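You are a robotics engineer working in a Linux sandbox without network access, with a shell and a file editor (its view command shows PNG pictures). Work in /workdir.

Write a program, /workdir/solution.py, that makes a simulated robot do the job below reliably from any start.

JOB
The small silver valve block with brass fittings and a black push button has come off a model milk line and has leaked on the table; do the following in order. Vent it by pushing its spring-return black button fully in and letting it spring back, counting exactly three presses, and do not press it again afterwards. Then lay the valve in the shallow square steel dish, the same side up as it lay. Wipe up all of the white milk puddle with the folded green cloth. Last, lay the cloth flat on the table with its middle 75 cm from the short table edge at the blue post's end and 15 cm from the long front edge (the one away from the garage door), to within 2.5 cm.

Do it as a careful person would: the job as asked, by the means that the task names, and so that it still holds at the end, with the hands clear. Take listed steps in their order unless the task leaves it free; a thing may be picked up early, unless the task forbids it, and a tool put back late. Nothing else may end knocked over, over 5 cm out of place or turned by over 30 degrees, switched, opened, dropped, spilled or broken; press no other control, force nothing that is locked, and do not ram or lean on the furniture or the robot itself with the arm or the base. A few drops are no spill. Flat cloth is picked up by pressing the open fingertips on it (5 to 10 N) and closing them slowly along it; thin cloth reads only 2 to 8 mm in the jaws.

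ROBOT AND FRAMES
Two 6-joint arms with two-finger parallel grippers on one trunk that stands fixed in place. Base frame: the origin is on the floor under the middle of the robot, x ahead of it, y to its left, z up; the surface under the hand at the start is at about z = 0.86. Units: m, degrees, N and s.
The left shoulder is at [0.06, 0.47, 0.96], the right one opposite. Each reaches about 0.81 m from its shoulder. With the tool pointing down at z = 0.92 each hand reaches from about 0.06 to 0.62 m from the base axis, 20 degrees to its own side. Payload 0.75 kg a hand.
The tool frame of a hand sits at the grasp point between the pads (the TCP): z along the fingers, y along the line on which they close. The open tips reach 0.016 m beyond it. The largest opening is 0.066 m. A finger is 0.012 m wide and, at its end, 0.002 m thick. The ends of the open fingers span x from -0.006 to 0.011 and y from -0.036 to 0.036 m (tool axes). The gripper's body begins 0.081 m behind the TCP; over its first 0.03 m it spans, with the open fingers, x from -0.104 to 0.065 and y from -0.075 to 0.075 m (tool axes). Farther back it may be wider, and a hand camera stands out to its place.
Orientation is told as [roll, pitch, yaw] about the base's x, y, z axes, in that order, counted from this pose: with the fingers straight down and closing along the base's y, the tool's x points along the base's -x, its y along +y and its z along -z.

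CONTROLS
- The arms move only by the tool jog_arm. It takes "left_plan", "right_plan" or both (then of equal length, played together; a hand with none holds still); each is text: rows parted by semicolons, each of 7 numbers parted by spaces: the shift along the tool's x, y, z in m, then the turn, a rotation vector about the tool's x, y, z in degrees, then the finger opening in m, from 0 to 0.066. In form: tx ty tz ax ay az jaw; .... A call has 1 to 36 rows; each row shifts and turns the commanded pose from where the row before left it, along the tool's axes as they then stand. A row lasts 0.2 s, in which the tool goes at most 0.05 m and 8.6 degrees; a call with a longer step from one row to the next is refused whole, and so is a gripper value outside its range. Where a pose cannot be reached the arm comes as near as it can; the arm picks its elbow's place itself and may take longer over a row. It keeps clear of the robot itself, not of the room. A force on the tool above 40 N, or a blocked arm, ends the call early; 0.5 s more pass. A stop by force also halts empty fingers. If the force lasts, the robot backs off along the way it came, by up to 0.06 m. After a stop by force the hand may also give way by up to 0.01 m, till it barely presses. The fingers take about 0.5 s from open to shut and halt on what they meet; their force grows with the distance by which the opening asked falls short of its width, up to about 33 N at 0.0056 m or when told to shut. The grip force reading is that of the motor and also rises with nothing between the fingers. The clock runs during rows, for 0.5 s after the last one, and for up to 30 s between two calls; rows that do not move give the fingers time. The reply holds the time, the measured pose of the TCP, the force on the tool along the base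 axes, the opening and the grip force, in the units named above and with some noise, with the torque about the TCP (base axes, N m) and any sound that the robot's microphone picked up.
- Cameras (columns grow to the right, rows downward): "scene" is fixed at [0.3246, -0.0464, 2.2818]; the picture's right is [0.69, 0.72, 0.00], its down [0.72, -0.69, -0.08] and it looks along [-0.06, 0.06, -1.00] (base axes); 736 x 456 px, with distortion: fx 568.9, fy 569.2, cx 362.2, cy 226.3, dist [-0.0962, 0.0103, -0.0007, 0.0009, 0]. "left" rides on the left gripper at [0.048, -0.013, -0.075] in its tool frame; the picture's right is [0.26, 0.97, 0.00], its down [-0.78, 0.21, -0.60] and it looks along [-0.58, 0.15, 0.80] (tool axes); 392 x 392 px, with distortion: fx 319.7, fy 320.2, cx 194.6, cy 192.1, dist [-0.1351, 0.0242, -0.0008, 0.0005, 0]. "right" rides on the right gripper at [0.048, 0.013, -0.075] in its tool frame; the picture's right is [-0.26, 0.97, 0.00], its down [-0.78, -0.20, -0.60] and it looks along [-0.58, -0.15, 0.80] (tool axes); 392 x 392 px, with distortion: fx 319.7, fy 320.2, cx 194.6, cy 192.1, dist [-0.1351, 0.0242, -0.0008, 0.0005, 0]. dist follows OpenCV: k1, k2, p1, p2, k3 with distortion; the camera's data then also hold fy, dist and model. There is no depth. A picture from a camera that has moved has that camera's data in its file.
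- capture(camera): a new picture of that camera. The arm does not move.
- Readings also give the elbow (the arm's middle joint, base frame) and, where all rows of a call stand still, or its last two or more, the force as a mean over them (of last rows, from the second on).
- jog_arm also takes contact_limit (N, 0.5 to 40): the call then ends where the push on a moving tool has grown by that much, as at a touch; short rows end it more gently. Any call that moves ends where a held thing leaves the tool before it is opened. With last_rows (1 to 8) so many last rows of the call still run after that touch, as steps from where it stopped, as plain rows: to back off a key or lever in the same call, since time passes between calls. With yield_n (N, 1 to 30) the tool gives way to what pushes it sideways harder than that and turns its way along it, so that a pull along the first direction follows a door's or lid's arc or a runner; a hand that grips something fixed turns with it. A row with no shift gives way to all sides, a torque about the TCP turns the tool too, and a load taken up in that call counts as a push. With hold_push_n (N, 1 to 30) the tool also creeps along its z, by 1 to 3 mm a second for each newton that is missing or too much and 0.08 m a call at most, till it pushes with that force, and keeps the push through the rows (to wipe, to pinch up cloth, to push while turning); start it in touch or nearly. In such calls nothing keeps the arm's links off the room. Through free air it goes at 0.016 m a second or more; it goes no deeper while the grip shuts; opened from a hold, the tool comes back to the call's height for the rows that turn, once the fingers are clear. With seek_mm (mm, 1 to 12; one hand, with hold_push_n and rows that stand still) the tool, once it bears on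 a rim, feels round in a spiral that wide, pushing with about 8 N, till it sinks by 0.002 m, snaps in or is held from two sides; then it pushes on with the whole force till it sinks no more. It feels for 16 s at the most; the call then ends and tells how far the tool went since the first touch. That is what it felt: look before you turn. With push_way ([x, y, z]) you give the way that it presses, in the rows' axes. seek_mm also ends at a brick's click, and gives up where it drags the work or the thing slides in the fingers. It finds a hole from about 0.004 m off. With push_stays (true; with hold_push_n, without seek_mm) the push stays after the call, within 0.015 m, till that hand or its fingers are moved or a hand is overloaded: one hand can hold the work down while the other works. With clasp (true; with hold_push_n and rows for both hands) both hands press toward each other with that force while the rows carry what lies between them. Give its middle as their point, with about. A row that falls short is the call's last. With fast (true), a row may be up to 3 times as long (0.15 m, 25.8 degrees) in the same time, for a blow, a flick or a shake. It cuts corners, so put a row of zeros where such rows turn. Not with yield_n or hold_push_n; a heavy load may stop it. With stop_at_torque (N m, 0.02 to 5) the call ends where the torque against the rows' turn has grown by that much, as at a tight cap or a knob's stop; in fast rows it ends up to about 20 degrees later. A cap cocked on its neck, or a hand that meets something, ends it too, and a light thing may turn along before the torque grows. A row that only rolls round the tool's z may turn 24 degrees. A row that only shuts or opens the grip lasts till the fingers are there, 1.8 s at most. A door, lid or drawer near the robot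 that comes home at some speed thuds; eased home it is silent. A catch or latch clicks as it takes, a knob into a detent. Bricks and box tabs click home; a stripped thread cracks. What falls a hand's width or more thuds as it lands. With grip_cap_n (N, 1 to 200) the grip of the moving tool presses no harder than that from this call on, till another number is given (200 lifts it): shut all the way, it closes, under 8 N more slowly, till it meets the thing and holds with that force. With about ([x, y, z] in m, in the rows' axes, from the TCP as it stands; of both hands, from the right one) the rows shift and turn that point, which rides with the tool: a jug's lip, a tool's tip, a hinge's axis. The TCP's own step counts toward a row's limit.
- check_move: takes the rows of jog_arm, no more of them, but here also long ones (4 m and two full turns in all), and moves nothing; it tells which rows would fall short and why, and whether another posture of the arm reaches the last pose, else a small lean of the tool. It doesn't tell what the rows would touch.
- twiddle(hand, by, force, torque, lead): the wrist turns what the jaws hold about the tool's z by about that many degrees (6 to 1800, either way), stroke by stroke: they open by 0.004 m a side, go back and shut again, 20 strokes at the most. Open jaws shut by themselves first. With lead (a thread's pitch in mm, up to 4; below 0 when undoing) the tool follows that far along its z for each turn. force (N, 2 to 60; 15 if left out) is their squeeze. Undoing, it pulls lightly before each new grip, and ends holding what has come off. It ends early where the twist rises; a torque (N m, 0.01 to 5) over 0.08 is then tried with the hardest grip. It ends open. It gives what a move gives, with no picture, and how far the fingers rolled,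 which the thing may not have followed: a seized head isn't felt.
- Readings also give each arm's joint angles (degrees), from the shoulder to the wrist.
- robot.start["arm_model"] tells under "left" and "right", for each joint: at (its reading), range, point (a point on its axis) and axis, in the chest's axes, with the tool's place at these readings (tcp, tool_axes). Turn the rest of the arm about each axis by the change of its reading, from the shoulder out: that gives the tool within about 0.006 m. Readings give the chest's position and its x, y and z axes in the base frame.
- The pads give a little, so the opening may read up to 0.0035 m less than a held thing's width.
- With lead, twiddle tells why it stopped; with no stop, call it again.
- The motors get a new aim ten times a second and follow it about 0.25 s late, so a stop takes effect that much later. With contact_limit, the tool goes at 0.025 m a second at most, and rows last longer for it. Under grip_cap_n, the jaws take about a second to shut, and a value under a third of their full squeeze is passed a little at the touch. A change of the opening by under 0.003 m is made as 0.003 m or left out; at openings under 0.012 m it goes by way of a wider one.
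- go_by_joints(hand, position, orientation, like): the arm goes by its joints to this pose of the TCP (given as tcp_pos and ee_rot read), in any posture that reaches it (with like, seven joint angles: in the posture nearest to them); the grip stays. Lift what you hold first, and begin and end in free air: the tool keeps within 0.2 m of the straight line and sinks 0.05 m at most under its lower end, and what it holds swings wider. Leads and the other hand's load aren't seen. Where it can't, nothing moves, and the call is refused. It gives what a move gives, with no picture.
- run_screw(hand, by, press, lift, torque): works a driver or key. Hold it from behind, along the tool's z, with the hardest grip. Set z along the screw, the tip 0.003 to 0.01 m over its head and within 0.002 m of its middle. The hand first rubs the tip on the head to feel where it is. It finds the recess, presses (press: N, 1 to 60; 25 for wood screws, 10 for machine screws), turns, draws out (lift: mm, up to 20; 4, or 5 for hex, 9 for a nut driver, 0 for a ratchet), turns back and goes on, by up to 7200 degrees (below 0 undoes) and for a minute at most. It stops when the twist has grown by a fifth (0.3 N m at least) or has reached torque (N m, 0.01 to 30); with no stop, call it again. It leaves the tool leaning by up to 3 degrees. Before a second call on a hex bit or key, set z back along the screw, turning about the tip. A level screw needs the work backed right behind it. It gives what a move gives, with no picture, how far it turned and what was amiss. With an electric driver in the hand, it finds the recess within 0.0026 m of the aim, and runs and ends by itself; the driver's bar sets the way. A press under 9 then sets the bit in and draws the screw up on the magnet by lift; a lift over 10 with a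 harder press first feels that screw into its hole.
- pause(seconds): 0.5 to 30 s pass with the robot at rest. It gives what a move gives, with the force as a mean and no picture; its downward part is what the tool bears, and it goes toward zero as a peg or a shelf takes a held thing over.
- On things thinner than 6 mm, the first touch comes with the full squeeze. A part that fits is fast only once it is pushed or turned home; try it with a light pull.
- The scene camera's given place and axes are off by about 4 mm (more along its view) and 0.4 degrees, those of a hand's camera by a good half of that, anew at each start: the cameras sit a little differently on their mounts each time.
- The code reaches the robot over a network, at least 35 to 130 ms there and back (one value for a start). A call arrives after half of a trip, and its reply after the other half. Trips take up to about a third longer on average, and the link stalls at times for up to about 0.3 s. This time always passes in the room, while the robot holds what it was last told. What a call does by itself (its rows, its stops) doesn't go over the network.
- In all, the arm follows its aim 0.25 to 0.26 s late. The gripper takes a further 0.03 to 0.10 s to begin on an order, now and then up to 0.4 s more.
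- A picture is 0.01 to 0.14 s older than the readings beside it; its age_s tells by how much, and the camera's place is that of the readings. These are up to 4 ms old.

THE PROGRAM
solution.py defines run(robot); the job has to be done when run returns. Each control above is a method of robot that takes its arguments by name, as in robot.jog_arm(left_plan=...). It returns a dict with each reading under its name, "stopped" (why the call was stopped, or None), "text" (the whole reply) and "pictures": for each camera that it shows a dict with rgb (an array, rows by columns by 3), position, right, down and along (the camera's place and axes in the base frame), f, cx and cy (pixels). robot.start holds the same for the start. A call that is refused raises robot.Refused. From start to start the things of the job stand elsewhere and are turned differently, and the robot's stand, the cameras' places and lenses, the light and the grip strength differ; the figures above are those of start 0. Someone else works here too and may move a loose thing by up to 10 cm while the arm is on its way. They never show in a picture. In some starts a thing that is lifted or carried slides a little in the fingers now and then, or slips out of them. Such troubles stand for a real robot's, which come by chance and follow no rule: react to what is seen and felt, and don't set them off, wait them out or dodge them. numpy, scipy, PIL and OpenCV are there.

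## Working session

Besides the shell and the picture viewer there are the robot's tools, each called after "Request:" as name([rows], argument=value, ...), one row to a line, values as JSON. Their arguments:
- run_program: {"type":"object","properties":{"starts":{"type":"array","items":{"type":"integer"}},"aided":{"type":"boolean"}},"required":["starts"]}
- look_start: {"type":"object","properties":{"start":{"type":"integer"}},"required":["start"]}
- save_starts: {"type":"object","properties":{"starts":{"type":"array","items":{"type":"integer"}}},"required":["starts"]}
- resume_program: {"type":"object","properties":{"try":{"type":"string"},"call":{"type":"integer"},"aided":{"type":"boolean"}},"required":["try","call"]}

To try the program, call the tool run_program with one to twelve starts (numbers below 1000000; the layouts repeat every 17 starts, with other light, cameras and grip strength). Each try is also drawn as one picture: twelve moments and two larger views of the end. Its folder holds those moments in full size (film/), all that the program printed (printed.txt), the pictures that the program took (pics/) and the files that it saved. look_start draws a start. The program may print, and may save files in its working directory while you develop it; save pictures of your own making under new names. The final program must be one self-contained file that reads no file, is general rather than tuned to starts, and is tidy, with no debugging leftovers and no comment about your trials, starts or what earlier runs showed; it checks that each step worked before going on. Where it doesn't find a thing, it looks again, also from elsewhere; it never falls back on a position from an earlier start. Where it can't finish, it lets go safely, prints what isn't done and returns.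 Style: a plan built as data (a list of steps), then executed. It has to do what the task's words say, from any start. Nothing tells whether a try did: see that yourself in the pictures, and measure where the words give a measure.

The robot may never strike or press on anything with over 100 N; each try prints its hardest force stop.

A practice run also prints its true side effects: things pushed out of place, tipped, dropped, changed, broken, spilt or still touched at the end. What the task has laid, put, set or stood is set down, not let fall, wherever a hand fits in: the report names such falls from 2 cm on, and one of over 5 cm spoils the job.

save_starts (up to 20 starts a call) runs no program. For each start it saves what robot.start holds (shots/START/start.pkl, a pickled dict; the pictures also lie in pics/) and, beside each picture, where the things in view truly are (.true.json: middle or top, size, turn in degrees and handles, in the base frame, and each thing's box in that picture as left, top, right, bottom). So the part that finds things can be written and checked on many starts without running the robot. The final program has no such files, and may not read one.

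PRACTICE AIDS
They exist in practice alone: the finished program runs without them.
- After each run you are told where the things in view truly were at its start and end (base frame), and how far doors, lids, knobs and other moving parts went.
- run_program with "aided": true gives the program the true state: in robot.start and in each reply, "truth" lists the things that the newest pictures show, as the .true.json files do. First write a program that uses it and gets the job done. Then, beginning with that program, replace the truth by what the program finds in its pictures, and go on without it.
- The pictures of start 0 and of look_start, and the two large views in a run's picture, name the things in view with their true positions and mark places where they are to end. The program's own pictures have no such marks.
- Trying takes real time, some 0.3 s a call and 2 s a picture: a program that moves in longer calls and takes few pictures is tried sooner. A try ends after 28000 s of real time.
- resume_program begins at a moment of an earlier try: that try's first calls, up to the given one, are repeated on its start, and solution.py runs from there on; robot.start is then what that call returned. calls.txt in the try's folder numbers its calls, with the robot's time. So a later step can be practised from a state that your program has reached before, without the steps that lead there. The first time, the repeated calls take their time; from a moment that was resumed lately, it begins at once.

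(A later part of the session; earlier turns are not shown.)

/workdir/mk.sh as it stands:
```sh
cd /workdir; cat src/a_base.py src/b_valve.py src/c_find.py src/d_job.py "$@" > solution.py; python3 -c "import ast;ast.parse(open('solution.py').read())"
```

```bash
cd /workdir && cat src/b_valve.py src/c_find.py; cat dev/x_blind.py; cat dev/spy.py
```

```text
# ---------------------------------------------------------------- seeing the valve
# The valve's frame: x along the button's axis from the block's back to the button,
# y toward the single fitting, z up. Its shape is given in millimetres.

AXIS_HEIGHT = 0.016
FITTINGS = [(8.6, -10.2, -39.3), (28.4, -10.2, -39.3), (21.0, 19.5, 49.7)]  # x, root y, tip y
FITTING_Z = -3.0
SCREWS = [(19.9, -5.5), (6.7, 15.1), (31.7, 15.1)]
BRASS, BLOCK, BARE, GLOSSY = (1, 0), (0.38, 0), (0, 0), (0, 1)  # how warm a part looks, and how unsure that is


def lathe(axis, middle, profile):
    """Points on a body of revolution, from (place along the axis, radius) pairs."""
    angles = np.linspace(0, 2 * np.pi, 16, endpoint=False)
    rings = [np.insert(radius * np.c_[np.cos(angles), np.sin(angles)], axis, along, 1)
             for along, radius in profile]
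    return np.vstack(rings) + middle


def valve_parts():
    """Convex parts, each as (points, the x and y range that orders its drawing, look)."""
    cell = (0, 37, -10, 19)
    parts = [(np.array([[x, y, z] for x in (0, 36.5) for y in (-10.2, 19.5) for z in (-15, 6)]), cell, BLOCK)]
    parts += [(lathe(2, [x, y, 0], [(6, 3.5), (7.2, 3.2)]), cell, BARE) for x, y in SCREWS]
    for x, root, tip in FITTINGS:
        way = np.sign(tip)
        for profile in ([(root, 6.8), (root + 6 * way, 6.8)],
                        [(root + 6 * way, 3.8), (root + 10 * way, 3.8)],
                        [(root + 10 * way, 5.6), (tip - 4 * way, 5.2), (tip, 3.6)]):
            parts.append((lathe(1, [x, 0, FITTING_Z], profile), (0, 37, *sorted((root, tip))), BRASS))
    nuts, stem = [(38, 11.5), (48, 11.5), (52, 7)], [(52, 5.5), (58, 5.5)]
    head = [(56.6, 13.5), (58.1, 14.5), (62.6, 14.5), (64.1, 13.5), (66.9, 7), (67.6, 1)]
    return parts + [(lathe(0, 0, profile), (37, 68, -15, 15), GLOSSY) for profile in (nuts, stem, head)]


VALVE_PARTS = valve_parts()
VALVE_POINTS = np.vstack([part[0] for part in VALVE_PARTS])
VALVE_MIDDLE = np.array([22.0, -1.0, 0.0])


class Valve:
    """Where the valve lies, and how well that suits the picture."""

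    def __init__(self, origin, axes, match=0.0):
        self.origin, self.axes, self.match = origin, axes, match

    def point(self, millimetres):
        return self.origin + np.asarray(millimetres) @ self.axes.T / 1000

    @property
    def middle(self):
        return self.point(VALVE_MIDDLE)

    def changed(self, by):
        """Shifted (mm) and turned about its middle (degrees) by six numbers."""
        axes = self.axes @ turn(by[3:])
        return Valve(self.middle + (by[:3] - axes @ VALVE_MIDDLE) / 1000, axes)

    def drawn(self, view, corner, size, fine=3):
        image = np.zeros((size[1] * fine, size[0] * fine, 2), np.uint8)
        x, y, _ = self.axes.T @ (view.eye - self.origin) * 1000

        def distance(part):
            x0, x1, y0, y1 = part[1]
            return max(x0 - x, x - x1, 0), max(y0 - y, y - y1, 0)

        for points, _, look in sorted(VALVE_PARTS, key=distance, reverse=True):
            pixels = (view.project(self.point(points)) - corner + 0.5) * fine - 0.5
            outline = cv2.convexHull(np.round(np.clip(pixels, -9999, 9999) * 16).astype(np.int32))
            cv2.fillConvexPoly(image, outline, (255 * look[0], 255 * look[1]), cv2.LINE_8, 4)
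        return cv2.resize(image, tuple(size), interpolation=cv2.INTER_AREA).astype(np.float32) / 255


def warmth_and_darkness(view):
    colour = view.balanced()
    warm = np.clip(np.log(colour[..., 0] / colour[..., 2]) / 0.6, 0, 1)
    dark = np.clip((0.58 - colour.max(2)) / 0.22, 0, 1) * (warm < 0.8)
    return np.dstack([warm * (1 - dark), dark]).astype(np.float32)


def spot_valve(view, grid):
    """The place and turn at which three brass fittings and a black button show best, or None."""
    maps = view.top_view(warmth_and_darkness(view) * view.free[..., None], grid, AXIS_HEIGHT - 0.002)
    pad = int(0.075 / grid.step)
    maps = np.pad(blur(maps, 0.002 / grid.step), ((pad, pad), (pad, pad), (0, 0)))
    rows, columns = grid.x.shape
    best = Valve(None, None)
    for yaw in range(0, 360, 6):
        axes = spin(yaw)

        def probe(channel, spots):
            cells = np.round(np.array(spots) @ axes[:2, :2].T / 1000 / grid.step).astype(int) + pad
            return np.mean([maps[i:i + rows, j:j + columns, channel] for i, j in cells], 0)

        beside = probe(0, [(2, 38), (40, 38), (-10, -26), (46, -28), (-12, 5), (18, -52), (21, 62)])
        brass = [np.maximum(probe(0, [(x, y) for y in np.linspace(root, tip, 6)[1:-1]]) - beside, 0)
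                 for x, root, tip in FITTINGS]
        score = (np.prod(brass, 0) * probe(1, [(61, -7), (61, 0), (61, 7)])) ** 0.25
        if score.max() > best.match:
            place = grid.place(np.unravel_index(score.argmax(), score.shape))
            best = Valve(at(place, AXIS_HEIGHT), axes, match=float(score.max()))
    return best if best.match > 0.5 else None


def fit_valve(view, guess):
    """Refines a guess by matching the drawn valve to a hand camera's picture; None if it isn't there."""
    pixels = view.project(guess.point(VALVE_POINTS))
    corner = np.maximum(pixels.min(0).astype(int) - 40, 0)
    end = np.minimum(pixels.max(0).astype(int) + 40, view.free.shape[::-1])
    if (end - corner).min() < 50:
        return None
    window = np.s_[corner[1]:end[1], corner[0]:end[0]]
    seen, free = warmth_and_darkness(view)[window][..., 0], view.free[window]
    per_mm = view.focal[0] / np.linalg.norm(guess.origin - view.eye) / 1000
    nudges = np.diag([0.4, 0.4, 0.7, 1.0, 1.0, 0.7]) * max(1.0, 2 / per_mm)
    valve, moved = guess, np.zeros(6)

    def warmth(by):
        return valve.changed(by).drawn(view, corner, end - corner)[..., 0]

    for width, stiffness in [(3.0, 3.0)] * 4 + [(1.5, 0.5)] * 4 + [(0.6, 0.1)] * 5:
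        drawn, unsure = cv2.split(valve.drawn(view, corner, end - corner))
        weight = (cv2.dilate(drawn, disc(int(per_mm * (1 + 3 * width)))) > 0.04) * (unsure < 0.1) * free

        def soft(difference):
            return blur(difference * weight, max(0.7, width * per_mm))[::2, ::2].ravel().astype(float)

        slopes = np.column_stack([soft(warmth(nudge) - warmth(-nudge)) / (2 * nudge.sum()) for nudge in nudges])
        prior = stiffness * np.diag([0.001, 0.001, 0.01, 0.1, 0.1, 0.001])
        change = np.linalg.solve(slopes.T @ slopes + prior, slopes.T @ soft(seen - drawn) - prior @ moved)
        change = np.clip(change, -6, 6)
        valve, moved = valve.changed(change), moved + change
    wanted, found = (drawn > 0.7) * weight, (seen > 0.7) * weight
    valve.match = (wanted * found).sum() / (np.maximum(wanted, found).sum() + 30)
    return valve if valve.match > 0.6 else None


# ---------------------------------------------------------------- seeing the table, dish, cloth and milk

WORK_AREA = Grid([0.10, -0.62], [0.62, 0.66], 0.002)
DISH_RIM, DISH_ROOM = 0.012, 0.054
DISH_BORDERS = [(0.055, 0.003, 1), (0.06, 0.011, -1)]  # half width, height, the wall's side
CLOTH_HALF, CLOTH_TOP = 0.083, 0.018

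Edge = namedtuple("Edge", "length outward offset")
Dish = namedtuple("Dish", "origin axes match")
Cloth = namedtuple("Cloth", "middle yaw")


def find_edge(view, grid, facing, leeway):
    """The longest straight border of the smooth, bright table top that faces about this way."""
    blue = np.log(blur(view.top_view(view.rgb, grid, 0)[..., 2], 0.8) + 5)
    valid = cv2.erode(view.top_view(view.free, grid, 0), disc(5)) > 0.99

    def beside(image, cells):
        return ndimage.shift(image, np.round(-cells * spin(facing)[:2, 0]), order=0, mode="nearest")

    grain = beside(blur(np.abs(blue - blur(blue, 2.0)), 2.5), -12)
    bright = beside(blue, -4) > np.percentile(blue, 98) - 0.9
    step = beside(blue, -1) - beside(blue, 1)
    crest = (step >= beside(step, 1)) & (step > beside(step, -1))
    evidence = np.clip(step / 0.03 - 1, 0, 1) * np.clip(2 - grain / 0.006, 0, 1) * crest * bright * valid
    spots, weights = grid.place(np.argwhere(evidence > 0)), evidence[evidence > 0] * grid.step
    edges = []
    for yaw in np.arange(facing - leeway, facing + leeway + 0.01, 0.2):
        outward = spin(yaw)[:2, 0]
        lengths, offsets = np.histogram(spots @ outward, 4000, (-2, 2), weights=weights)
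        lengths = np.convolve(lengths, [0.4, 0.8, 0.95, 1, 0.95, 0.8, 0.4], "same")
        edges.append(Edge(lengths.max(), outward, offsets[lengths.argmax()] + 0.0005))
    return max(edges, key=lambda edge: edge.length)


def find_front_edge(view):
    edge = find_edge(view, Grid([0.08, -0.6], [0.4, 0.7], 0.002), 180, 8)
    return edge if edge.length > 0.15 else None


def crossing(one, other, distances):
    """The place that lies so far inside two edges."""
    return np.linalg.solve([one.outward, other.outward], np.subtract([one.offset, other.offset], distances))


def spot_dish(view, grid):
    """The place and turn at which a square rim of the dish's size shows best, or None."""
    level = np.log(view.top_view(view.rgb, grid, DISH_RIM - 0.004).mean(2) + 30)
    valid = cv2.erode(view.top_view(view.free, grid, DISH_RIM - 0.004), disc(2)) > 0.99
    bright = np.clip((level - np.percentile(level, 90) + 0.8) / 0.3, 0, 1) * valid + ~valid
    layers = np.dstack([level, valid, bright]).astype(np.float32)
    size = int(np.hypot(*level.shape))
    half, band, run, side = (round(length / grid.step) for length in (0.055, 0.014, 0.022, 0.09))
    best = Dish(None, None, 0.0)
    for yaw in range(0, 90, 3):
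        axes = spin(yaw)[:2, :2]
        corner = np.array(level.shape) / 2 - axes @ [size / 2, size / 2]
        turned = cv2.warpAffine(layers, np.c_[axes[::-1, ::-1], corner[::-1]], (size, size),
                                flags=cv2.INTER_LINEAR | cv2.WARP_INVERSE_MAP)
        seen = cv2.erode(turned[..., 1], disc(1)) > 0.99
        slopes = np.gradient(turned[..., 0]) * seen
        score = ndimage.uniform_filter(turned[..., 2], side)
        for axis in (0, 1):
            across = ndimage.uniform_filter1d(np.tanh(slopes[axis] / 0.05), run, 1 - axis)
            along = ndimage.uniform_filter1d(np.tanh(slopes[1 - axis] / 0.05), run, 1 - axis)
            lines = np.where(seen, np.abs(across) - np.abs(along) - 0.06, 0.1)
            lines = np.maximum(ndimage.uniform_filter(lines, np.roll([band, side], axis)), 0.003)
            score = score * (np.roll(lines, half, axis) * np.roll(lines, -half, axis)) ** 0.25
        if score.max() > best.match:
            place = grid.place(corner + axes @ np.unravel_index(score.argmax(), score.shape))
            best = Dish(at(place, 0), spin(yaw), float(score.max()))
    return best if best.match > 0.2 else None


def fit_dish(view, guess):
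    """Refines a guess in a hand camera's picture, where the walls show darker than floor and rim.

    Black things, which no wall is, are left out. Gives None unless two walls that meet are there.
    """
    per_mm = view.focal[0] / np.linalg.norm(guess.origin - view.eye) / 1000
    level = blur(np.log(view.rgb.mean(2) + 30), max(0.5, per_mm))
    black = (level < np.percentile(level, [15, 85]) @ [0.7, 0.3]).astype(np.uint8)
    layers = np.dstack([level, view.free * (cv2.dilate(black, disc(round(4 * per_mm))) == 0)])
    points = np.array([spin(yaw) @ [half + 0.0015 * sign * wall, along, height]
                       for sign in (-1, 1) for yaw in (0, 180, 90, 270) for half, height, wall in DISH_BORDERS
                       for along in np.linspace(-0.046, 0.046, 12)]) @ guess.axes.T

    def poses(by):
        """Origins and turns from columns of two shifts and three angles, in units of their spread."""
        return guess.origin + 0.012 * by[:2].T @ np.eye(2, 3), turn(by[2:].T * [3, 3, 7])

    def contrasts(by):
        origins, turns = poses(by)
        pixels = view.project(points @ turns.transpose(0, 2, 1) + origins[:, None]).astype(np.float32)
        light, wall = np.split(cv2.remap(layers, pixels, None, cv2.INTER_LINEAR), 2, 1)
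        return np.tanh((light[..., 0] - wall[..., 0]) / 0.15), light[..., 1] * wall[..., 1] > 0.99

    def cost(by):
        contrast, seen = contrasts(by)
        return 0.006 * (by ** 2).sum(0) - np.where(seen, contrast, 0.3).mean(1)

    best = optimize.differential_evolution(
        cost, [(-2.7, 2.7)] * 5, strategy="rand1bin", maxiter=150, popsize=48, mutation=0.5,
        recombination=0.9, seed=0, polish=False, vectorized=True, updating="deferred").x
    contrast, seen = np.reshape(contrasts(best[:, None]), (2, 2, -1))
    match = ((contrast * seen).sum(1) / (seen.sum(1) + 3)).min()
    origin, turned = poses(best)
    return Dish(origin, turned @ guess.axes, match) if match > 0.35 else None


def sight_dish(view, near):
    """The dish anywhere in a hand camera's picture, or None."""
    guess = spot_dish(view, Grid.around(near, 0.22, 0.002))
    return guess and fit_dish(view, guess)


def green_cells(view, grid, height):
    colour = view.top_view(view.balanced(), grid, height) + 1e-3
    return colour[..., 1] > 1.25 * np.maximum(colour[..., 0], colour[..., 2] / 1.1)


def find_cloth(view):
    """The cloth's middle and turn, allowing for a part that is out of view; None if too little of it shows."""
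    labels, count = ndimage.label(ndimage.binary_opening(green_cells(view, WORK_AREA, CLOTH_TOP), disc(2)))
    if count == 0:
        return None
    seen = labels == 1 + np.bincount(labels.ravel())[1:].argmax()
    hidden = view.top_view(view.free, WORK_AREA, CLOTH_TOP) < 0.99
    slope = np.gradient(blur(seen, 2.0)) * ~ndimage.binary_dilation(hidden, disc(4))
    yaw = np.angle(np.sum((slope[0] + 1j * slope[1]) ** 4), deg=True) / 4
    places, whole = np.dstack([WORK_AREA.x, WORK_AREA.y]), seen
    for _ in range(6):
        beside = np.abs((places - places[whole].mean(0)) @ spin(yaw)[:2, :2]).max(2)
        whole = seen | hidden & (beside < 0.95 * CLOTH_HALF)
    cells = (2 * CLOTH_HALF / WORK_AREA.step) ** 2
    return Cloth(places[whole].mean(0), yaw) if seen.sum() > 0.6 * cells and whole.sum() > 0.72 * cells else None


def shows_cloth(view, cloth):
    """Whether a hand camera's picture has the cloth about where it was seen before."""
    grid = Grid.around(cloth.middle, 0.16, 0.004)
    cells = np.argwhere(view.top_view(view.free, grid, CLOTH_TOP) > 0.99)
    beyond = np.abs((grid.place(cells) - cloth.middle) @ spin(cloth.yaw)[:2, :2]).max(1) - CLOTH_HALF
    green = green_cells(view, grid, CLOTH_TOP)[tuple(cells.T)]
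    wrong = np.where(green, beyond > 0.045, beyond < -0.025)
    return wrong.sum() < 0.08 * green.sum()


def find_milk(view, grid):
    """Sharply bordered patches, bluer and brighter than the table round them, as their places, largest first."""
    colour = np.log(blur(view.top_view(view.rgb, grid, 0), 1.0) + 8)
    level, blueness = colour.mean(2), colour[..., 2] - colour[..., 0]
    table = (view.top_view(view.free, grid, 0) > 0.99) & ~green_cells(view, grid, 0)
    table = ndimage.binary_erosion(table & (level > np.percentile(level, 75) - 0.55), disc(3), border_value=1)
    milk = np.zeros_like(table)
    for _ in range(3):
        bare = table & ~ndimage.binary_dilation(milk, disc(2))
        share = blur(bare, 0.04 / grid.step) + 1e-6
        bluer, brighter = (image - blur(image * bare, 0.04 / grid.step) / share for image in (blueness, level))
        milk = ndimage.binary_opening(table & (bluer > 0.05) & (brighter > 0.06))
    labels, count = ndimage.label(milk)
    borders, steps = labels * ~ndimage.binary_erosion(milk), ndimage.morphological_gradient(blueness, 5)
    sharp = [n for n in range(1, count + 1) if np.percentile(steps[borders == n], 30) > 0.033]
    return sorted((grid.place(np.argwhere(labels == n)) for n in sharp), key=len, reverse=True)




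_ov = Job.overview
def _blind(job):
    view = _ov(job); view.rgb[:] = 90
    return view
Job.overview = _blind


import pickle, time
np.set_printoptions(precision=4, suppress=True, linewidth=250)
LOG = open('log.txt', 'w')
def log(*a): print(*a, file=LOG, flush=True)
def truth(r):
    t = r.get('truth') or []
    if isinstance(t, dict): t = t.get('things', t)
    return {x['name']: x for x in t}
def erot(R): return Rotation.from_matrix(R).as_euler('xyz', degrees=True).round(1)
class Spy:
    def __init__(s, robot): s.robot = robot; s.n = 0; s.last = dict(robot.start); s.T = truth(robot.start)
    def __getattr__(s, k): return getattr(s.robot, k)
    def jog_arm(s, **kw):
        r = s.robot.jog_arm(**kw); s.last = dict(r)
        if r['stopped']: log('STOPPED', r['t'], r['stopped'])
        for l in r['text'].split('\n'):
            if l and 'joints allow' not in l and 'stops so far' not in l and 'stopped in' not in l and not l.startswith(('left_', 'right_', 't:', 'chest')): log('TEXT', r['t'], l[:200])
        return r
    def capture(s, camera):
        r = s.robot.capture(camera=camera); s.T.update(truth(r))
        if camera == 'scene': s.keep(View(r['pictures']['scene']), camera)
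        return r
    def keep(s, view, camera, **more):
        d = dict(view.__dict__); d['rgb'] = d['rgb'].astype(np.uint8); d['free'] = d['free'].astype(np.uint8)
        pickle.dump(dict(view=d, T=s.T, t=s.last['t'], **more), open('v%03d_%s.pkl' % (s.n, camera), 'wb')); s.n += 1
def tv():
    v, b = SPY.T.get('push-button air valve'), SPY.T.get('black valve button')
    return (v['centre'], v['yaw'], v['tilt'], b['now']) if v and b else None
def after(owner, name, f):
    g = owner[name] if isinstance(owner, dict) else getattr(owner, name)
    def h(*a, **k):
        r = g(*a, **k)
        try: f(r, *a, *k.values())
        except Exception as e: log('SPYERR', name, e)
        return r
    if isinstance(owner, dict): owner[name] = h
    else: setattr(owner, name, h)
def before(owner, name):
    g = getattr(owner, name)
    def h(*a, **k):
        log('>>', name, SPY.last['t'], *[np.round(x, 3).tolist() if name == 'slide_cloth' else x for x in a[1:]]); return g(*a, **k)
    setattr(owner, name, h)
after(Arm, 'play', lambda r, s, rows, push=None: log('    mv', s.side[0], s.reply['t'], 'n', len(rows), 'push', push, (s.position * 1000).round(1), erot(s.axes @ DOWN), 'lag', ((s.aim - s.position) * 1000).round(1), 'F', s.force, 'w', s.width, s.reply[s.side + '_gripper_force'], 'q', s.reply[s.side + '_joint angles'][3:], round(s.wrist_angle(s.position, s.axes))))
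after(Arm, 'look', lambda r, s: SPY.keep(r, s.side, position=s.position, axes=s.axes, width=s.width))
def sv(r, j, view):
    v, L = j.valve, j.left
    log('  valve', SPY.n - 1, r, (v.middle * 1000).round(), erot(v.axes), 'stroke 0 match %.2f' % v.match, 'pad', (v.axes.T @ (L.position + L.axes[:, 0] * 0.003 - v.origin) * 1000).round(1), erot(v.axes.T @ L.axes @ DOWN), tv(), 'w', L.width)
after(Job, 'sight_valve', sv)
def sd(r, view, g): log('  dishfit', SPY.n - 1, r and (r.origin, erot(r.axes), '%.2f' % r.match), 'spot %.2f' % g.match, g.origin, [SPY.T.get('square weighing dish', {}).get(k) for k in ('centre', 'yaw')])
after(globals(), 'fit_dish', sd)
after(globals(), 'spot_dish', lambda r, *a: log('  dishspot', SPY.n - 1, r and (r.origin, round(heading(r.axes)), round(r.match, 2))))
after(globals(), 'spot_valve', lambda r, *a: log('  valvespot', SPY.n - 1, r and (r.middle, round(heading(r.axes)), round(r.match, 2))))
after(globals(), 'find_edge', lambda r, *a: log('  edge', SPY.n - 1, '%.3f' % r.length, r.outward, '%.4f' % r.offset))
after(globals(), 'find_cloth', lambda r, *a: log('  cloth', SPY.n - 1, r and (r.middle, JOB.from_edges(r.middle), '%.1f' % r.yaw), [SPY.T.get('folded cleaning cloth', {}).get(k) for k in ('centre', 'yaw', 'size')]))
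after(globals(), 'shows_cloth', lambda r, *a: log('  shows_cloth', SPY.n - 1, r))
after(Job, 'milk_in', lambda r, *a: log('  milk', SPY.n - 1, [(len(p), p.mean(0).round(3).tolist()) for p in r]))
for _n in ('close_in', 'lies_handy', 'pick_up_valve', 'valve_is_in_dish'): after(Job, _n, lambda r, *a, _n=_n: log('<<', _n, r))
for _n in ('press_button', 'pick_up_valve', 'carry_over_dish', 'let_go', 'shift_valve', 'slide_cloth'): before(Job, _n)
def _init(r, j, robot):
    global JOB; JOB = j; j.seen = []
after(Job, '__init__', _init)
_pb = Job.press_button
def tpose():
    v = SPY.T.get('push-button air valve')
    if not v: return JOB.valve
    ax = spin(v['yaw'] - 90); return Valve(np.array(v['centre']) + [0, 0, 0.002] - ax @ [0.0265, 0.0048, 0], ax)
GR = []
after(Arm, 'grip', lambda r, s, *a: GR.append((s.width, s.reply[s.side + '_gripper_force'])))
def pb(j, *k):
    a = j.seen[-1]; p = tpose(); GR.clear(); r = _pb(j, *k); q = tpose()
    log('PRESS', r, 'looks', len(j.seen), 'pad', a[0], a[1], 'w', GR[0], 'drift', ((q.middle - p.middle) @ p.axes * 1000)[:2].round(), round(wrap(heading(q.axes) - heading(p.axes))), 'pic', SPY.n - 2); j.seen = []; return r
Job.press_button = pb
after(Job, 'sight_valve', lambda r, j, view: getattr(j, 'seen', []).append(((j.valve.axes.T @ (j.left.position + j.left.axes[:, 0] * 0.003 - j.valve.origin) * 1000).round(1), erot(j.valve.axes.T @ j.left.axes @ DOWN), tv() and tv()[2:], 0, j.left.width, j.left.reply['left_gripper_force'])))
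def verdict():
    try:
        T = SPY.T; s = T['table front strip']; s = s.get('top') or s['centre']; d = T['square weighing dish']
        P = (tpose().point(VALVE_POINTS) - d['centre']) @ spin(d['yaw'])
        return 'cloth', ((np.array(T['folded cleaning cloth']['centre'][:2]) - s[:2] - [0.015, 0.04]) * 1000).round().tolist(), 'valve', round(1000 * np.abs(P[:, :2]).max()), T['push-button air valve']['centre'][2], T['push-button air valve']['tilt']
    except Exception as e: return e
_run = run
def run(robot):
    global SPY
    SPY = Spy(robot)
    try: _run(SPY)
    except Exception:
        import traceback; log(traceback.format_exc()); print('CRASH')
    log('END', SPY.last['t'], 'clicks', JOB.left.clicks, JOB.right.clicks, verdict()); print('t', SPY.last['t'], 'clicks', JOB.left.clicks)
```

```bash
cd /workdir && sh mk.sh dev/spy.py dev/x_blind.py && echo ok
```

```text
ok
```

Request:
run_program(starts=[6,13,15,1,7,129], aided=true)

```text
start 6: the program ran to its end; ended at 660 s after 348 calls; force stops 0; side effects: none; picture: runs/037_start6/film.png
truly, at the start (base frame, m): black valve button middle [0.44, 0.101, 0.876], slid to -0.0 (shut 0.0, open 0.004); push-button air valve middle [0.434, 0.065, 0.874], turned 178.0 degrees; weigh dish top [0.347, 0.23, 0.864], turned -72.0 degrees; folded cleaning cloth middle [0.349, -0.326, 0.87], turned -77.0 degrees; table front strip top [0.375, -0.22, 0.86], turned -90.0 degrees; square weighing dish middle [0.347, 0.23, 0.866], turned -72.0 degrees; steel spur gear middle [0.575, -0.355, 0.874], turned -90.0 degrees; set-screw shaft collar middle [0.55, -0.43, 0.867], turned -90.0 degrees; scrubbing brush middle [0.665, -0.365, 0.877], turned -8.0 degrees
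truly, at the end (base frame, m): black valve button middle [0.31, 0.249, 0.88], slid to -0.0 (shut 0.0, open 0.004); push-button air valve middle [0.339, 0.228, 0.878], turned -117.0 degrees; weigh dish top [0.341, 0.234, 0.864], turned -71.0 degrees; folded cleaning cloth middle [0.392, -0.195, 0.87], turned -91.0 degrees; table front strip top [0.375, -0.22, 0.86], turned -90.0 degrees; square weighing dish middle [0.341, 0.234, 0.866], turned -71.0 degrees; split coupling cover middle [0.66, 0.476, 0.892], turned -90.0 degrees; dark v-belt sheave middle [0.654, 0.352, 0.872], turned -90.0 degrees
truly, parts that move: black valve button slides from 0 (shut) to 4 (open) mm: -0 at the start, -0 to 4 on the way, -0 at the end; bearing inner ring turns from 0 (shut) to 360 (open) degrees: 0 at the start, 0 to 0 on the way, 0 at the end
Done: look over the table.
Done: press the button three times.
Done: lay the valve in the dish.
Done: wipe up the milk.
Done: lay the cloth in its place.
t 660.0 clicks 3

start 13: the program ran to its end; ended at 272 s after 185 calls; force stops 0; side effects: folded cloth was laid on the spill, not wiped over it; picture: runs/037_start13/film.png
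truly, at the start (base frame, m): black valve button middle [0.321, -0.004, 0.876], slid to -0.0 (shut 0.0, open 0.004); push-button air valve middle [0.291, 0.015, 0.874], turned 66.0 degrees; weigh dish top [0.407, 0.222, 0.864], turned -128.0 degrees; folded cleaning cloth middle [0.321, -0.206, 0.87], turned -61.0 degrees; table front strip top [0.375, -0.17, 0.86], turned -90.0 degrees; square weighing dish middle [0.407, 0.222, 0.866], turned -128.0 degrees; steel spur gear middle [0.575, -0.305, 0.874], turned -90.0 degrees; set-screw shaft collar middle [0.55, -0.38, 0.867], turned -90.0 degrees; bearing inner ring middle [0.671, 0.263, 0.892], turned to 0.0 degrees (shut 0.0, open 360.0); black pillow block bearing middle [0.673, 0.263, 0.893], turned -90.0 degrees; scrubbing brush middle [0.665, -0.315, 0.877], turned -8.0 degrees; dark v-belt sheave middle [0.654, 0.402, 0.872], turned -90.0 degrees
truly, at the end (base frame, m): black valve button middle [0.355, 0.032, 0.876], slid to -0.0 (shut 0.0, open 0.004); push-button air valve middle [0.34, 0.064, 0.874], turned 33.0 degrees; weigh dish top [0.407, 0.222, 0.864], turned -128.0 degrees; folded cleaning cloth middle [0.321, -0.206, 0.87], turned -61.0 degrees; table front strip top [0.375, -0.17, 0.86], turned -90.0 degrees; square weighing dish middle [0.407, 0.222, 0.866], turned -128.0 degrees; bearing inner ring middle [0.671, 0.263, 0.892], turned to 0.0 degrees (shut 0.0, open 360.0); black pillow block bearing middle [0.673, 0.263, 0.893], turned -90.0 degrees; steel spur gear middle [0.575, -0.305, 0.874], turned -90.0 degrees; stainless tank lid middle [0.8, -0.032, 0.891], turned -90.0 degrees; dark v-belt sheave middle [0.654, 0.402, 0.872], turned -90.0 degrees
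truly, parts that move: black valve button slides from 0 (shut) to 4 (open) mm: -0 at the start, -0 to 4 on the way, -0 at the end; bearing inner ring turns from 0 (shut) to 360 (open) degrees: 0 at the start, 0 to 0 on the way, 0 at the end
Done: look over the table.
Stopped: the button went in 4 times. Not done: press the button three times; lay the valve in the dish; wipe up the milk; lay the cloth in its place.
t 271.5 clicks 4

start 15: the program ran to its end; ended at 615 s after 355 calls; force stops 0; side effects: none; picture: runs/037_start15/film.png
truly, at the start (base frame, m): black valve button middle [0.388, 0.064, 0.876], slid to -0.0 (shut 0.0, open 0.004); push-button air valve middle [0.424, 0.058, 0.874], turned -92.0 degrees; weigh dish top [0.272, 0.247, 0.864], turned 4.0 degrees; folded cleaning cloth middle [0.317, -0.254, 0.87], turned 80.0 degrees; table front strip top [0.325, -0.22, 0.86], turned -90.0 degrees; square weighing dish middle [0.272, 0.247, 0.866], turned 4.0 degrees; steel spur gear middle [0.525, -0.355, 0.874], turned -90.0 degrees; set-screw shaft collar middle [0.5, -0.43, 0.867], turned -90.0 degrees; bearing inner ring middle [0.621, 0.213, 0.892], turned to 0.0 degrees (shut 0.0, open 360.0); scrubbing brush middle [0.615, -0.365, 0.877], turned -8.0 degrees; black pillow block bearing middle [0.623, 0.213, 0.893], turned -90.0 degrees; dark v-belt sheave middle [0.605, 0.352, 0.872], turned -90.0 degrees; push-type grease gun middle [0.621, -0.455, 0.879], turned 2.0 degrees; polished stepped shaft middle [0.672, 0.327, 0.873], turned -90.0 degrees; stainless tank lid middle [0.75, -0.082, 0.891], turned -90.0 degrees
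truly, at the end (base frame, m): black valve button middle [0.24, 0.265, 0.88], slid to -0.0 (shut 0.0, open 0.004); push-button air valve middle [0.263, 0.238, 0.878], turned -131.0 degrees; weigh dish top [0.271, 0.247, 0.864], turned 4.0 degrees; folded cleaning cloth middle [0.332, -0.174, 0.87], turned 88.0 degrees; table front strip top [0.325, -0.22, 0.86], turned -90.0 degrees; square weighing dish middle [0.271, 0.247, 0.866], turned 4.0 degrees; split coupling cover middle [0.61, 0.476, 0.892], turned -90.0 degrees; dark v-belt sheave middle [0.605, 0.352, 0.872], turned -90.0 degrees; polished stepped shaft middle [0.672, 0.327, 0.873], turned -90.0 degrees; bearing inner ring middle [0.621, 0.213, 0.892], turned to 0.0 degrees (shut 0.0, open 360.0); black pillow block bearing middle [0.623, 0.213, 0.893], turned -90.0 degrees
truly, parts that move: black valve button slides from 0 (shut) to 4 (open) mm: -0 at the start, -0 to 4 on the way, -0 at the end; bearing inner ring turns from 0 (shut) to 360 (open) degrees: 0 at the start, 0 to 0 on the way, 0 at the end; short puller jaw turns from -4 (shut) to 45 (open) degrees: -0 at the start, -0 to -0 on the way, -0 at the end; long puller jaw turns from -4 (shut) to 45 (open) degrees: -0 at the start, -0 to -0 on the way, -0 at the end
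Done: look over the table.
Done: press the button three times.
Done: lay the valve in the dish.
Done: wipe up the milk.
Done: lay the cloth in its place.
t 614.9 clicks 3

start 1: the program ran to its end; ended at 728 s after 392 calls; force stops 0; side effects: none; picture: runs/037_start1/film.png
truly, at the start (base frame, m): black valve button middle [0.325, 0.094, 0.876], slid to -0.0 (shut 0.0, open 0.004); push-button air valve middle [0.291, 0.106, 0.874], turned 79.0 degrees; weigh dish top [0.245, 0.276, 0.864], turned 5.0 degrees; folded cleaning cloth middle [0.317, -0.261, 0.87], turned -78.0 degrees; table front strip top [0.325, -0.17, 0.86], turned -90.0 degrees; square weighing dish middle [0.245, 0.276, 0.866], turned 5.0 degrees; bearing inner ring middle [0.621, 0.263, 0.892], turned to 0.0 degrees (shut 0.0, open 360.0); black pillow block bearing middle [0.623, 0.263, 0.893], turned -90.0 degrees; dark v-belt sheave middle [0.604, 0.402, 0.872], turned -90.0 degrees; steel spur gear middle [0.525, -0.305, 0.874], turned -90.0 degrees; set-screw shaft collar middle [0.5, -0.38, 0.867], turned -90.0 degrees; polished stepped shaft middle [0.672, 0.377, 0.873], turned -90.0 degrees; scrubbing brush middle [0.615, -0.315, 0.877], turned -8.0 degrees; split coupling cover middle [0.61, 0.526, 0.892], turned -90.0 degrees; corroded stub shaft middle [0.765, 0.189, 0.874], turned -90.0 degrees
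truly, at the end (base frame, m): black valve button middle [0.279, 0.25, 0.88], slid to -0.0 (shut 0.0, open 0.004); push-button air valve middle [0.255, 0.276, 0.878], turned 51.0 degrees; weigh dish top [0.244, 0.279, 0.864], turned 6.0 degrees; folded cleaning cloth middle [0.343, -0.132, 0.87], turned -91.0 degrees; table front strip top [0.325, -0.17, 0.86], turned -90.0 degrees; square weighing dish middle [0.244, 0.279, 0.866], turned 6.0 degrees; split coupling cover middle [0.61, 0.526, 0.892], turned -90.0 degrees; dark v-belt sheave middle [0.604, 0.402, 0.872], turned -90.0 degrees; bearing inner ring middle [0.621, 0.263, 0.892], turned to 0.0 degrees (shut 0.0, open 360.0); black pillow block bearing middle [0.623, 0.263, 0.893], turned -90.0 degrees; polished stepped shaft middle [0.672, 0.377, 0.873], turned -90.0 degrees
truly, parts that move: black valve button slides from 0 (shut) to 4 (open) mm: -0 at the start, -0 to 4 on the way, -0 at the end; bearing inner ring turns from 0 (shut) to 360 (open) degrees: 0 at the start, 0 to 0 on the way, 0 at the end; grease gun nozzle slides from 0 (shut) to 14 (open) mm: -0 at the start, -0 to -0 on the way, -0 at the end
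Done: look over the table.
Done: press the button three times.
Done: lay the valve in the dish.
Done: wipe up the milk.
Done: lay the cloth in its place.
t 727.9 clicks 3

start 7: the program ran to its end; ended at 563 s after 293 calls; force stops 0; side effects: none; picture: runs/037_start7/film.png
truly, at the start (base frame, m): black valve button middle [0.267, -0.009, 0.876], slid to -0.0 (shut 0.0, open 0.004); push-button air valve middle [0.259, 0.026, 0.874], turned 20.0 degrees; weigh dish top [0.366, 0.203, 0.864], turned -46.0 degrees; folded cleaning cloth middle [0.348, -0.308, 0.87], turned -167.0 degrees; table front strip top [0.325, -0.22, 0.86], turned -90.0 degrees; square weighing dish middle [0.366, 0.203, 0.866], turned -46.0 degrees; steel spur gear middle [0.525, -0.355, 0.874], turned -90.0 degrees; set-screw shaft collar middle [0.5, -0.43, 0.867], turned -90.0 degrees; bearing inner ring middle [0.621, 0.213, 0.892], turned to 0.0 degrees (shut 0.0, open 360.0); black pillow block bearing middle [0.623, 0.213, 0.893], turned -90.0 degrees; scrubbing brush middle [0.615, -0.365, 0.877], turned -8.0 degrees; tin with rust-guard oil middle [0.515, -0.545, 0.882], turned -90.0 degrees; push-type grease gun middle [0.622, -0.455, 0.879], turned 2.0 degrees; dark v-belt sheave middle [0.604, 0.352, 0.872], turned -90.0 degrees; polished stepped shaft middle [0.672, 0.327, 0.873], turned -90.0 degrees
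truly, at the end (base frame, m): black valve button middle [0.364, 0.156, 0.88], slid to -0.0 (shut 0.0, open 0.004); push-button air valve middle [0.37, 0.191, 0.878], turned -3.0 degrees; weigh dish top [0.366, 0.203, 0.864], turned -46.0 degrees; folded cleaning cloth middle [0.339, -0.202, 0.87], turned 179.0 degrees; table front strip top [0.325, -0.22, 0.86], turned -90.0 degrees; split coupling cover middle [0.61, 0.476, 0.892], turned -90.0 degrees; square weighing dish middle [0.366, 0.203, 0.866], turned -46.0 degrees; dark v-belt sheave middle [0.604, 0.352, 0.872], turned -90.0 degrees; polished stepped shaft middle [0.672, 0.327, 0.873], turned -90.0 degrees; bearing inner ring middle [0.621, 0.213, 0.892], turned to 0.0 degrees (shut 0.0, open 360.0); black pillow block bearing middle [0.623, 0.213, 0.893], turned -90.0 degrees
truly, parts that move: black valve button slides from 0 (shut) to 4 (open) mm: -0 at the start, -0 to 4 on the way, -0 at the end; bearing inner ring turns from 0 (shut) to 360 (open) degrees: 0 at the start, 0 to 0 on the way, 0 at the end; long puller jaw turns from -4 (shut) to 45 (open) degrees: -0 at the start, -0 to -0 on the way, -0 at the end; short puller jaw turns from -4 (shut) to 45 (open) degrees: -0 at the start, -0 to -0 on the way, -0 at the end
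Done: look over the table.
Done: press the button three times.
Done: lay the valve in the dish.
Done: wipe up the milk.
Done: lay the cloth in its place.
t 563.0 clicks 3

start 129: the program ran to its end; ended at 661 s after 365 calls; force stops 0; side effects: none; picture: runs/037_start129/film.png
truly, at the start (base frame, m): black valve button middle [0.323, 0.152, 0.876], slid to -0.0 (shut 0.0, open 0.004); push-button air valve middle [0.289, 0.165, 0.874], turned 77.0 degrees; folded cleaning cloth middle [0.401, -0.241, 0.87], turned 90.0 degrees; table front strip top [0.375, -0.12, 0.86], turned -90.0 degrees; square weighing dish middle [0.392, 0.393, 0.866], turned -48.0 degrees; steel spur gear middle [0.575, -0.255, 0.874], turned -90.0 degrees
truly, at the end (base frame, m): black valve button middle [0.433, 0.396, 0.88], slid to -0.0 (shut 0.0, open 0.004); push-button air valve middle [0.398, 0.402, 0.878], turned 88.0 degrees; weigh dish top [0.392, 0.393, 0.864], turned -48.0 degrees; folded cleaning cloth middle [0.397, -0.077, 0.87], turned 89.0 degrees; table front strip top [0.375, -0.12, 0.86], turned -90.0 degrees; square weighing dish middle [0.392, 0.393, 0.866], turned -48.0 degrees
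truly, parts that move: black valve button slides from 0 (shut) to 4 (open) mm: -0 at the start, -0 to 4 on the way, -0 at the end; bearing inner ring turns from 0 (shut) to 360 (open) degrees: 0 at the start, 0 to 0 on the way, 0 at the end
Done: look over the table.
Done: press the button three times.
Done: lay the valve in the dish.
Done: wipe up the milk.
Done: lay the cloth in its place.
t 660.7 clicks 3
```

```bash
cd /workdir && grep -E "END|STOPPED|TEXT|PRESS" runs/037_start*/log.txt | cut -c1-260; cat dev/x_probe.py; ls runs/037_start13; grep -n -B3 -A8 ">> press_button" runs/037_start13/log.txt | cut -c1-250
```

```text
runs/037_start1/log.txt:TEXT 128.6 heard: click
runs/037_start1/log.txt:PRESS 1 looks 6 pad [40.8 22.8  7.1] [  -0.6    0.  -108.8] w (0.0492, 30.5) drift [-6.  1.] -12 pic 11
runs/037_start1/log.txt:TEXT 162.4 heard: click
runs/037_start1/log.txt:PRESS 1 looks 6 pad [40.7 22.7  9.8] [   0.9   -0.1 -108.9] w (0.0496, 29.9) drift [-6.  1.] -12 pic 17
runs/037_start1/log.txt:TEXT 184.8 heard: click
runs/037_start1/log.txt:PRESS 1 looks 5 pad [41.  22.9  6.9] [  -0.6   -0.2 -108.8] w (0.0485, 30.5) drift [-5.  1.] -12 pic 22
runs/037_start1/log.txt:END 727.9 clicks 3 0 ('cloth', [3.0, -2.0], 'valve', 44, 0.878, 0)
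runs/037_start129/log.txt:TEXT 186.4 heard: click
runs/037_start129/log.txt:PRESS 1 looks 14 pad [40.3 23.6  8.4] [   0.2    0.3 -108.7] w (0.0485, 31.9) drift [-6.  1.] -11 pic 19
runs/037_start129/log.txt:TEXT 270.2 heard: click
runs/037_start129/log.txt:PRESS 1 looks 12 pad [40.2 21.8  7.2] [   1.1    0.1 -108.7] w (0.0504, 30.8) drift [-5. -2.] -9 pic 31
runs/037_start129/log.txt:TEXT 293.8 heard: click
runs/037_start129/log.txt:PRESS 1 looks 5 pad [41.3 21.   7.1] [  -0.4   -0.  -109.1] w (0.0514, 32.7) drift [-6. -3.] -10 pic 36
runs/037_start129/log.txt:END 660.7 clicks 3 0 ('cloth', [7.0, 3.0], 'valve', 44, 0.878, 0)
runs/037_start13/log.txt:TEXT 194.6 heard: click
runs/037_start13/log.txt:PRESS 1 looks 12 pad [39.7 22.2  8. ] [  -0.2   -0.4 -109.1] w (0.0492, 32.6) drift [-8.  1.] -13 pic 18
runs/037_start13/log.txt:TEXT 232.4 heard: click
runs/037_start13/log.txt:PRESS 1 looks 7 pad [41.3 22.4  7.8] [   0.3    0.3 -109.2] w (0.0502, 32.4) drift [-7. -1.] -11 pic 25
runs/037_start13/log.txt:TEXT 265.2 heard: click
runs/037_start13/log.txt:TEXT 266.3 heard: click
runs/037_start13/log.txt:PRESS 2 looks 6 pad [40.6 21.4  7.8] [  -0.1   -0.4 -109.1] w (0.0495, 32.1) drift [-6. -2.] -13 pic 31
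runs/037_start13/log.txt:END 271.5 clicks 4 0 ('cloth', [-69.0, -76.0], 'valve', 209, 0.874, 0)
runs/037_start15/log.txt:TEXT 177.8 heard: click
runs/037_start15/log.txt:PRESS 1 looks 12 pad [41.1 23.   6.4] [  -0.2   -1.  -109.1] w (0.0477, 28.7) drift [-4.  3.] -16 pic 19
runs/037_start15/log.txt:TEXT 208.8 heard: click
runs/037_start15/log.txt:PRESS 1 looks 6 pad [41.4 22.7  9. ] [  -0.9    0.3 -109.1] w (0.0476, 31.0) drift [-7.  2.] -21 pic 25
runs/037_start15/log.txt:TEXT 235.4 heard: click
runs/037_start15/log.txt:PRESS 1 looks 5 pad [40.  23.5  6.5] [   0.2   -0.8 -109.2] w (0.0475, 25.0) drift [-8.  3.] -15 pic 30
runs/037_start15/log.txt:END 614.9 clicks 3 0 ('cloth', [-8.0, 6.0], 'valve', 47, 0.878, 0)
runs/037_start6/log.txt:TEXT 127.5 heard: click
runs/037_start6/log.txt:PRESS 1 looks 6 pad [41.1 22.3  8.7] [   0.1    0.3 -109.2] w (0.05, 32.1) drift [-5.  1.] -12 pic 12
runs/037_start6/log.txt:TEXT 161.9 heard: click
runs/037_start6/log.txt:PRESS 1 looks 6 pad [40.6 21.5  7.9] [  -0.5    0.5 -109. ] w (0.0507, 31.7) drift [-5. -1.] -11 pic 18
runs/037_start6/log.txt:TEXT 188.8 heard: click
runs/037_start6/log.txt:PRESS 1 looks 6 pad [40.9 21.4  7.4] [   0.     0.7 -109. ] w (0.0502, 27.5) drift [-5. -1.] -10 pic 24
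runs/037_start6/log.txt:END 660.0 clicks 3 0 ('cloth', [2.0, -15.0], 'valve', 43, 0.878, 0)
runs/037_start7/log.txt:TEXT 137.3 heard: click
runs/037_start7/log.txt:PRESS 1 looks 5 pad [39.8 22.4  8.9] [   0.6    0.2 -109.1] w (0.0496, 29.1) drift [-4.  1.] -12 pic 12
runs/037_start7/log.txt:TEXT 157.1 heard: click
runs/037_start7/log.txt:PRESS 1 looks 4 pad [40.5 21.5  6.9] [  -2.1   -0.6 -108.8] w (0.0505, 29.9) drift [-6. -0.] -10 pic 16
runs/037_start7/log.txt:TEXT 179.5 heard: click
runs/037_start7/log.txt:PRESS 1 looks 4 pad [39.2 22.1  6.9] [  -0.6   -0.9 -109. ] w (0.0502, 29.8) drift [-6. -0.] -11 pic 20
runs/037_start7/log.txt:END 563.0 clicks 3 0 ('cloth', [-1.0, -22.0], 'valve', 45, 0.878, 0)


def run(robot):
    import collections
    def jog(ws):
        r = robot.jog_arm(left_plan="; ".join("0 0 0 0 0 0 %.6f" % w for w in ws))
        return sum(l.count('click') for l in r['text'].split('\n') if 'heard' in l), r['left_gripper_width'], r['t']
    print(jog(list(np.linspace(0.066, 0.042, 9)[1:]) + [0.042] * 2))
    out = collections.defaultdict(list)
    for k in range(60):
        for name, rows in (('ramp', [0.051, 0.048, 0.045, 0.042, 0.042, 0.042]), ('step', [0.042] * 3)):
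            jog([0.054] * 2)
            c, w, t = jog(rows)
            out[name].append(c)
        if k % 10 == 0: print(w, end=' ')
        if w < 0.043: break
    for name in out: print(name, ''.join(map(str, out[name])))
calls.txt
film
film.png
log.txt
pics
printed.txt
solution.py
v000_scene.pkl
v001_left.pkl
v002_left.pkl
v003_left.pkl
v004_left.pkl
v005_left.pkl
v006_left.pkl
v007_left.pkl
v008_left.pkl
v009_left.pkl
v010_left.pkl
v011_left.pkl
v012_left.pkl
v013_left.pkl
v014_left.pkl
v015_left.pkl
v016_left.pkl
v017_left.pkl
v018_left.pkl
v019_left.pkl
v020_left.pkl
v021_left.pkl
v022_left.pkl
v023_left.pkl
v024_left.pkl
v025_left.pkl
v026_left.pkl
v027_left.pkl
v028_left.pkl
v029_left.pkl
v030_left.pkl
v031_left.pkl
v032_left.pkl
139-    mv l 191.6 n 2 push None [372.1  63.7 886. ] [   1.7   -6.6 -127.4] lag [ 1.4  0.1 14.2] F [ 15.1 -18.8  -0.3] w 0.066 0.0 q [74.4, 6.4, 68.9, -79.4] -77
140-  valve 18 True [349.  49. 880.] [ -6.5   0.3 -18.3] stroke 0 match 0.90 pad [39.7 22.2  8. ] [  -0.2   -0.4 -109.1] ([0.358, 0.059, 0.874], 70.0, 0, -0.0) w 0.066
141-<< close_in True
142:>> press_button 191.6
143-TEXT 194.6 heard: click
144-    mv l 194.6 n 10 push None [372.3  63.9 886.2] [   1.9   -6.8 -127.5] lag [ 1.2 -0.1 14. ] F [ 14.4 -18.9  -0.5] w 0.0492 32.6 q [74.6, 6.6, 68.7, -79.7] -77
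145-    mv l 195.8 n 3 push None [372.   64.5 885.7] [   1.7   -6.7 -127.5] lag [ 1.5 -0.7 14.5] F [ 3.  -5.  -5.1] w 0.0521 0.1 q [74.7, 6.6, 68.9, -79.6] -77
146-    mv l 198.0 n 5 push None [372.2  64.6 885.8] [   1.7   -6.9 -127.5] lag [ 1.3 -0.8 14.4] F [ 5.5 -7.  -4.7] w 0.066 0.1 q [74.7, 6.8, 68.9, -79.8] -78
147-  valve 19 True [342.  52. 880.] [ -6.7  -1.1 -30.8] stroke 0 match 0.89 pad [41.4 27.2  8.7] [ -0.3  -0.5 -96.5] ([0.352, 0.061, 0.874], 57.0, 0, -0.0) w 0.066
148-PRESS 1 looks 12 pad [39.7 22.2  8. ] [  -0.2   -0.4 -109.1] w (0.0492, 32.6) drift [-8.  1.] -13 pic 18
149-    mv l 200.2 n 6 push None [371.8  65.7 928.6] [   1.    -6.6 -127.2] lag [ 1.7 -1.9 19.9] F [-0.6  0.9 -9.3] w 0.066 0.0 q [69.7, 6.4, 76.5, -78.6] -77
150-    mv l 201.3 n 3 push None [371.8  65.6 928.6] [   1.    -6.6 -127.2] lag [ 1.7 -1.8 19.9] F [ 0.3  1.2 -9.4] w 0.066 0.0 q [69.7, 6.4, 76.5, -78.6] -77
--
179-    mv l 229.2 n 2 push None [368.9  61.1 884.7] [   3.1   -6.  -140.2] lag [-2.  -0.9 13.2] F [ 11.1 -13.1  -4.1] w 0.066 0.1 q [74.5, 6.3, 68.8, -91.5] -90
180-  valve 25 True [342.  52. 879.] [ -6.9  -0.4 -30.8] stroke 0 match 0.89 pad [41.3 22.4  7.8] [   0.3    0.3 -109.2] ([0.352, 0.061, 0.874], 57.0, 0, -0.0) w 0.066
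181-<< close_in True
182:>> press_button 229.2
183-TEXT 232.4 heard: click
184-    mv l 232.4 n 10 push None [366.9  61.2 884.9] [   2.7   -6.4 -139.8] lag [ 0. -1. 13.] F [ 0.7  0.5 -0.2] w 0.0502 32.4 q [74.5, 6.7, 69.2, -91.3] -89
185-    mv l 234.2 n 3 push None [366.6  62.1 885.1] [   2.5   -6.3 -139.8] lag [ 0.3 -1.9 12.8] F [ 5.5 -7.4 -3.1] w 0.0521 0.0 q [74.5, 6.7, 69.3, -91.3] -89
186-    mv l 235.8 n 5 push None [366.8  61.5 884.8] [   2.6   -6.4 -139.8] lag [ 0.1 -1.3 13.1] F [ 11.6 -16.3  -0.9] w 0.066 0.1 q [74.5, 6.7, 69.2, -91.3] -89
187-  valve 26 True [336.  55. 879.] [ -6.6  -1.4 -41.8] stroke 0 match 0.90 pad [41.1 26.3  8.1] [  0.2  -0.2 -97.8] ([0.346, 0.063, 0.874], 46.0, 0, -0.0) w 0.066
188-PRESS 1 looks 7 pad [41.3 22.4  7.8] [   0.3    0.3 -109.2] w (0.0502, 32.4) drift [-7. -1.] -11 pic 25
189-    mv l 238.0 n 6 push None [365.4  62.4 928.4] [   2.1   -6.6 -140. ] lag [ 1.5 -2.2 18.5] F [-0.2 -0.1 -9.2] w 0.066 0.0 q [69.8, 6.7, 76.7, -90.7] -89
190-    mv l 239.1 n 3 push None [365.4  62.4 928.4] [   2.1   -6.6 -140. ] lag [ 1.5 -2.2 18.5] F [-0.8 -0.7 -9.6] w 0.066 0.0 q [69.8, 6.7, 76.7, -90.7] -89
--
213-    mv l 261.6 n 2 push None [362.6  58.7 884.5] [   3.1   -6.4 -150.9] lag [ 0.8 -3.6 18.8] F [ 0.8 -1.  -7. ] w 0.066 0.1 q [73.8, 7.2, 70.2, -102.1] -100
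214-  valve 31 True [336.  55. 879.] [ -6.8  -0.9 -41.7] stroke 0 match 0.89 pad [40.6 21.4  7.8] [  -0.1   -0.4 -109.1] ([0.346, 0.063, 0.874], 46.0, 0, -0.0) w 0.066
215-<< close_in True
216:>> press_button 261.6
217-TEXT 265.2 heard: click
218-    mv l 265.2 n 10 push None [362.6  57.  886.5] [   3.6   -6.1 -151.2] lag [ 0.8 -1.9 16.8] F [ 6.5 -7.7 -0.5] w 0.0495 32.1 q [73.7, 7.0, 70.0, -102.1] -100
219-TEXT 266.3 heard: click
220-    mv l 266.3 n 3 push None [362.   57.5 886.7] [   3.5   -6.3 -151.1] lag [ 1.4 -2.4 16.6] F [ 5.2 -7.7 -4.5] w 0.0518 0.8 q [73.7, 7.2, 70.2, -102.1] -100
221-    mv l 268.1 n 5 push None [363.3  55.9 887.2] [   4.    -6.2 -151.1] lag [ 0.1 -0.8 16.1] F [ 10.4 -13.   -4.6] w 0.0657 0.1 q [73.7, 7.2, 69.6, -102.1] -100
222-  valve 32 True [330.  57. 879.] [ -6.2  -2.  -55.1] stroke 0 match 0.90 pad [42.8 27.3 10.3] [  1.3  -0.4 -95.8] ([0.34, 0.064, 0.874], 33.0, 0, -0.0) w 0.0657
223-PRESS 2 looks 6 pad [40.6 21.4  7.8] [  -0.1   -0.4 -109.1] w (0.0495, 32.1) drift [-6. -2.] -13 pic 31
224->> let_go 268.1
```

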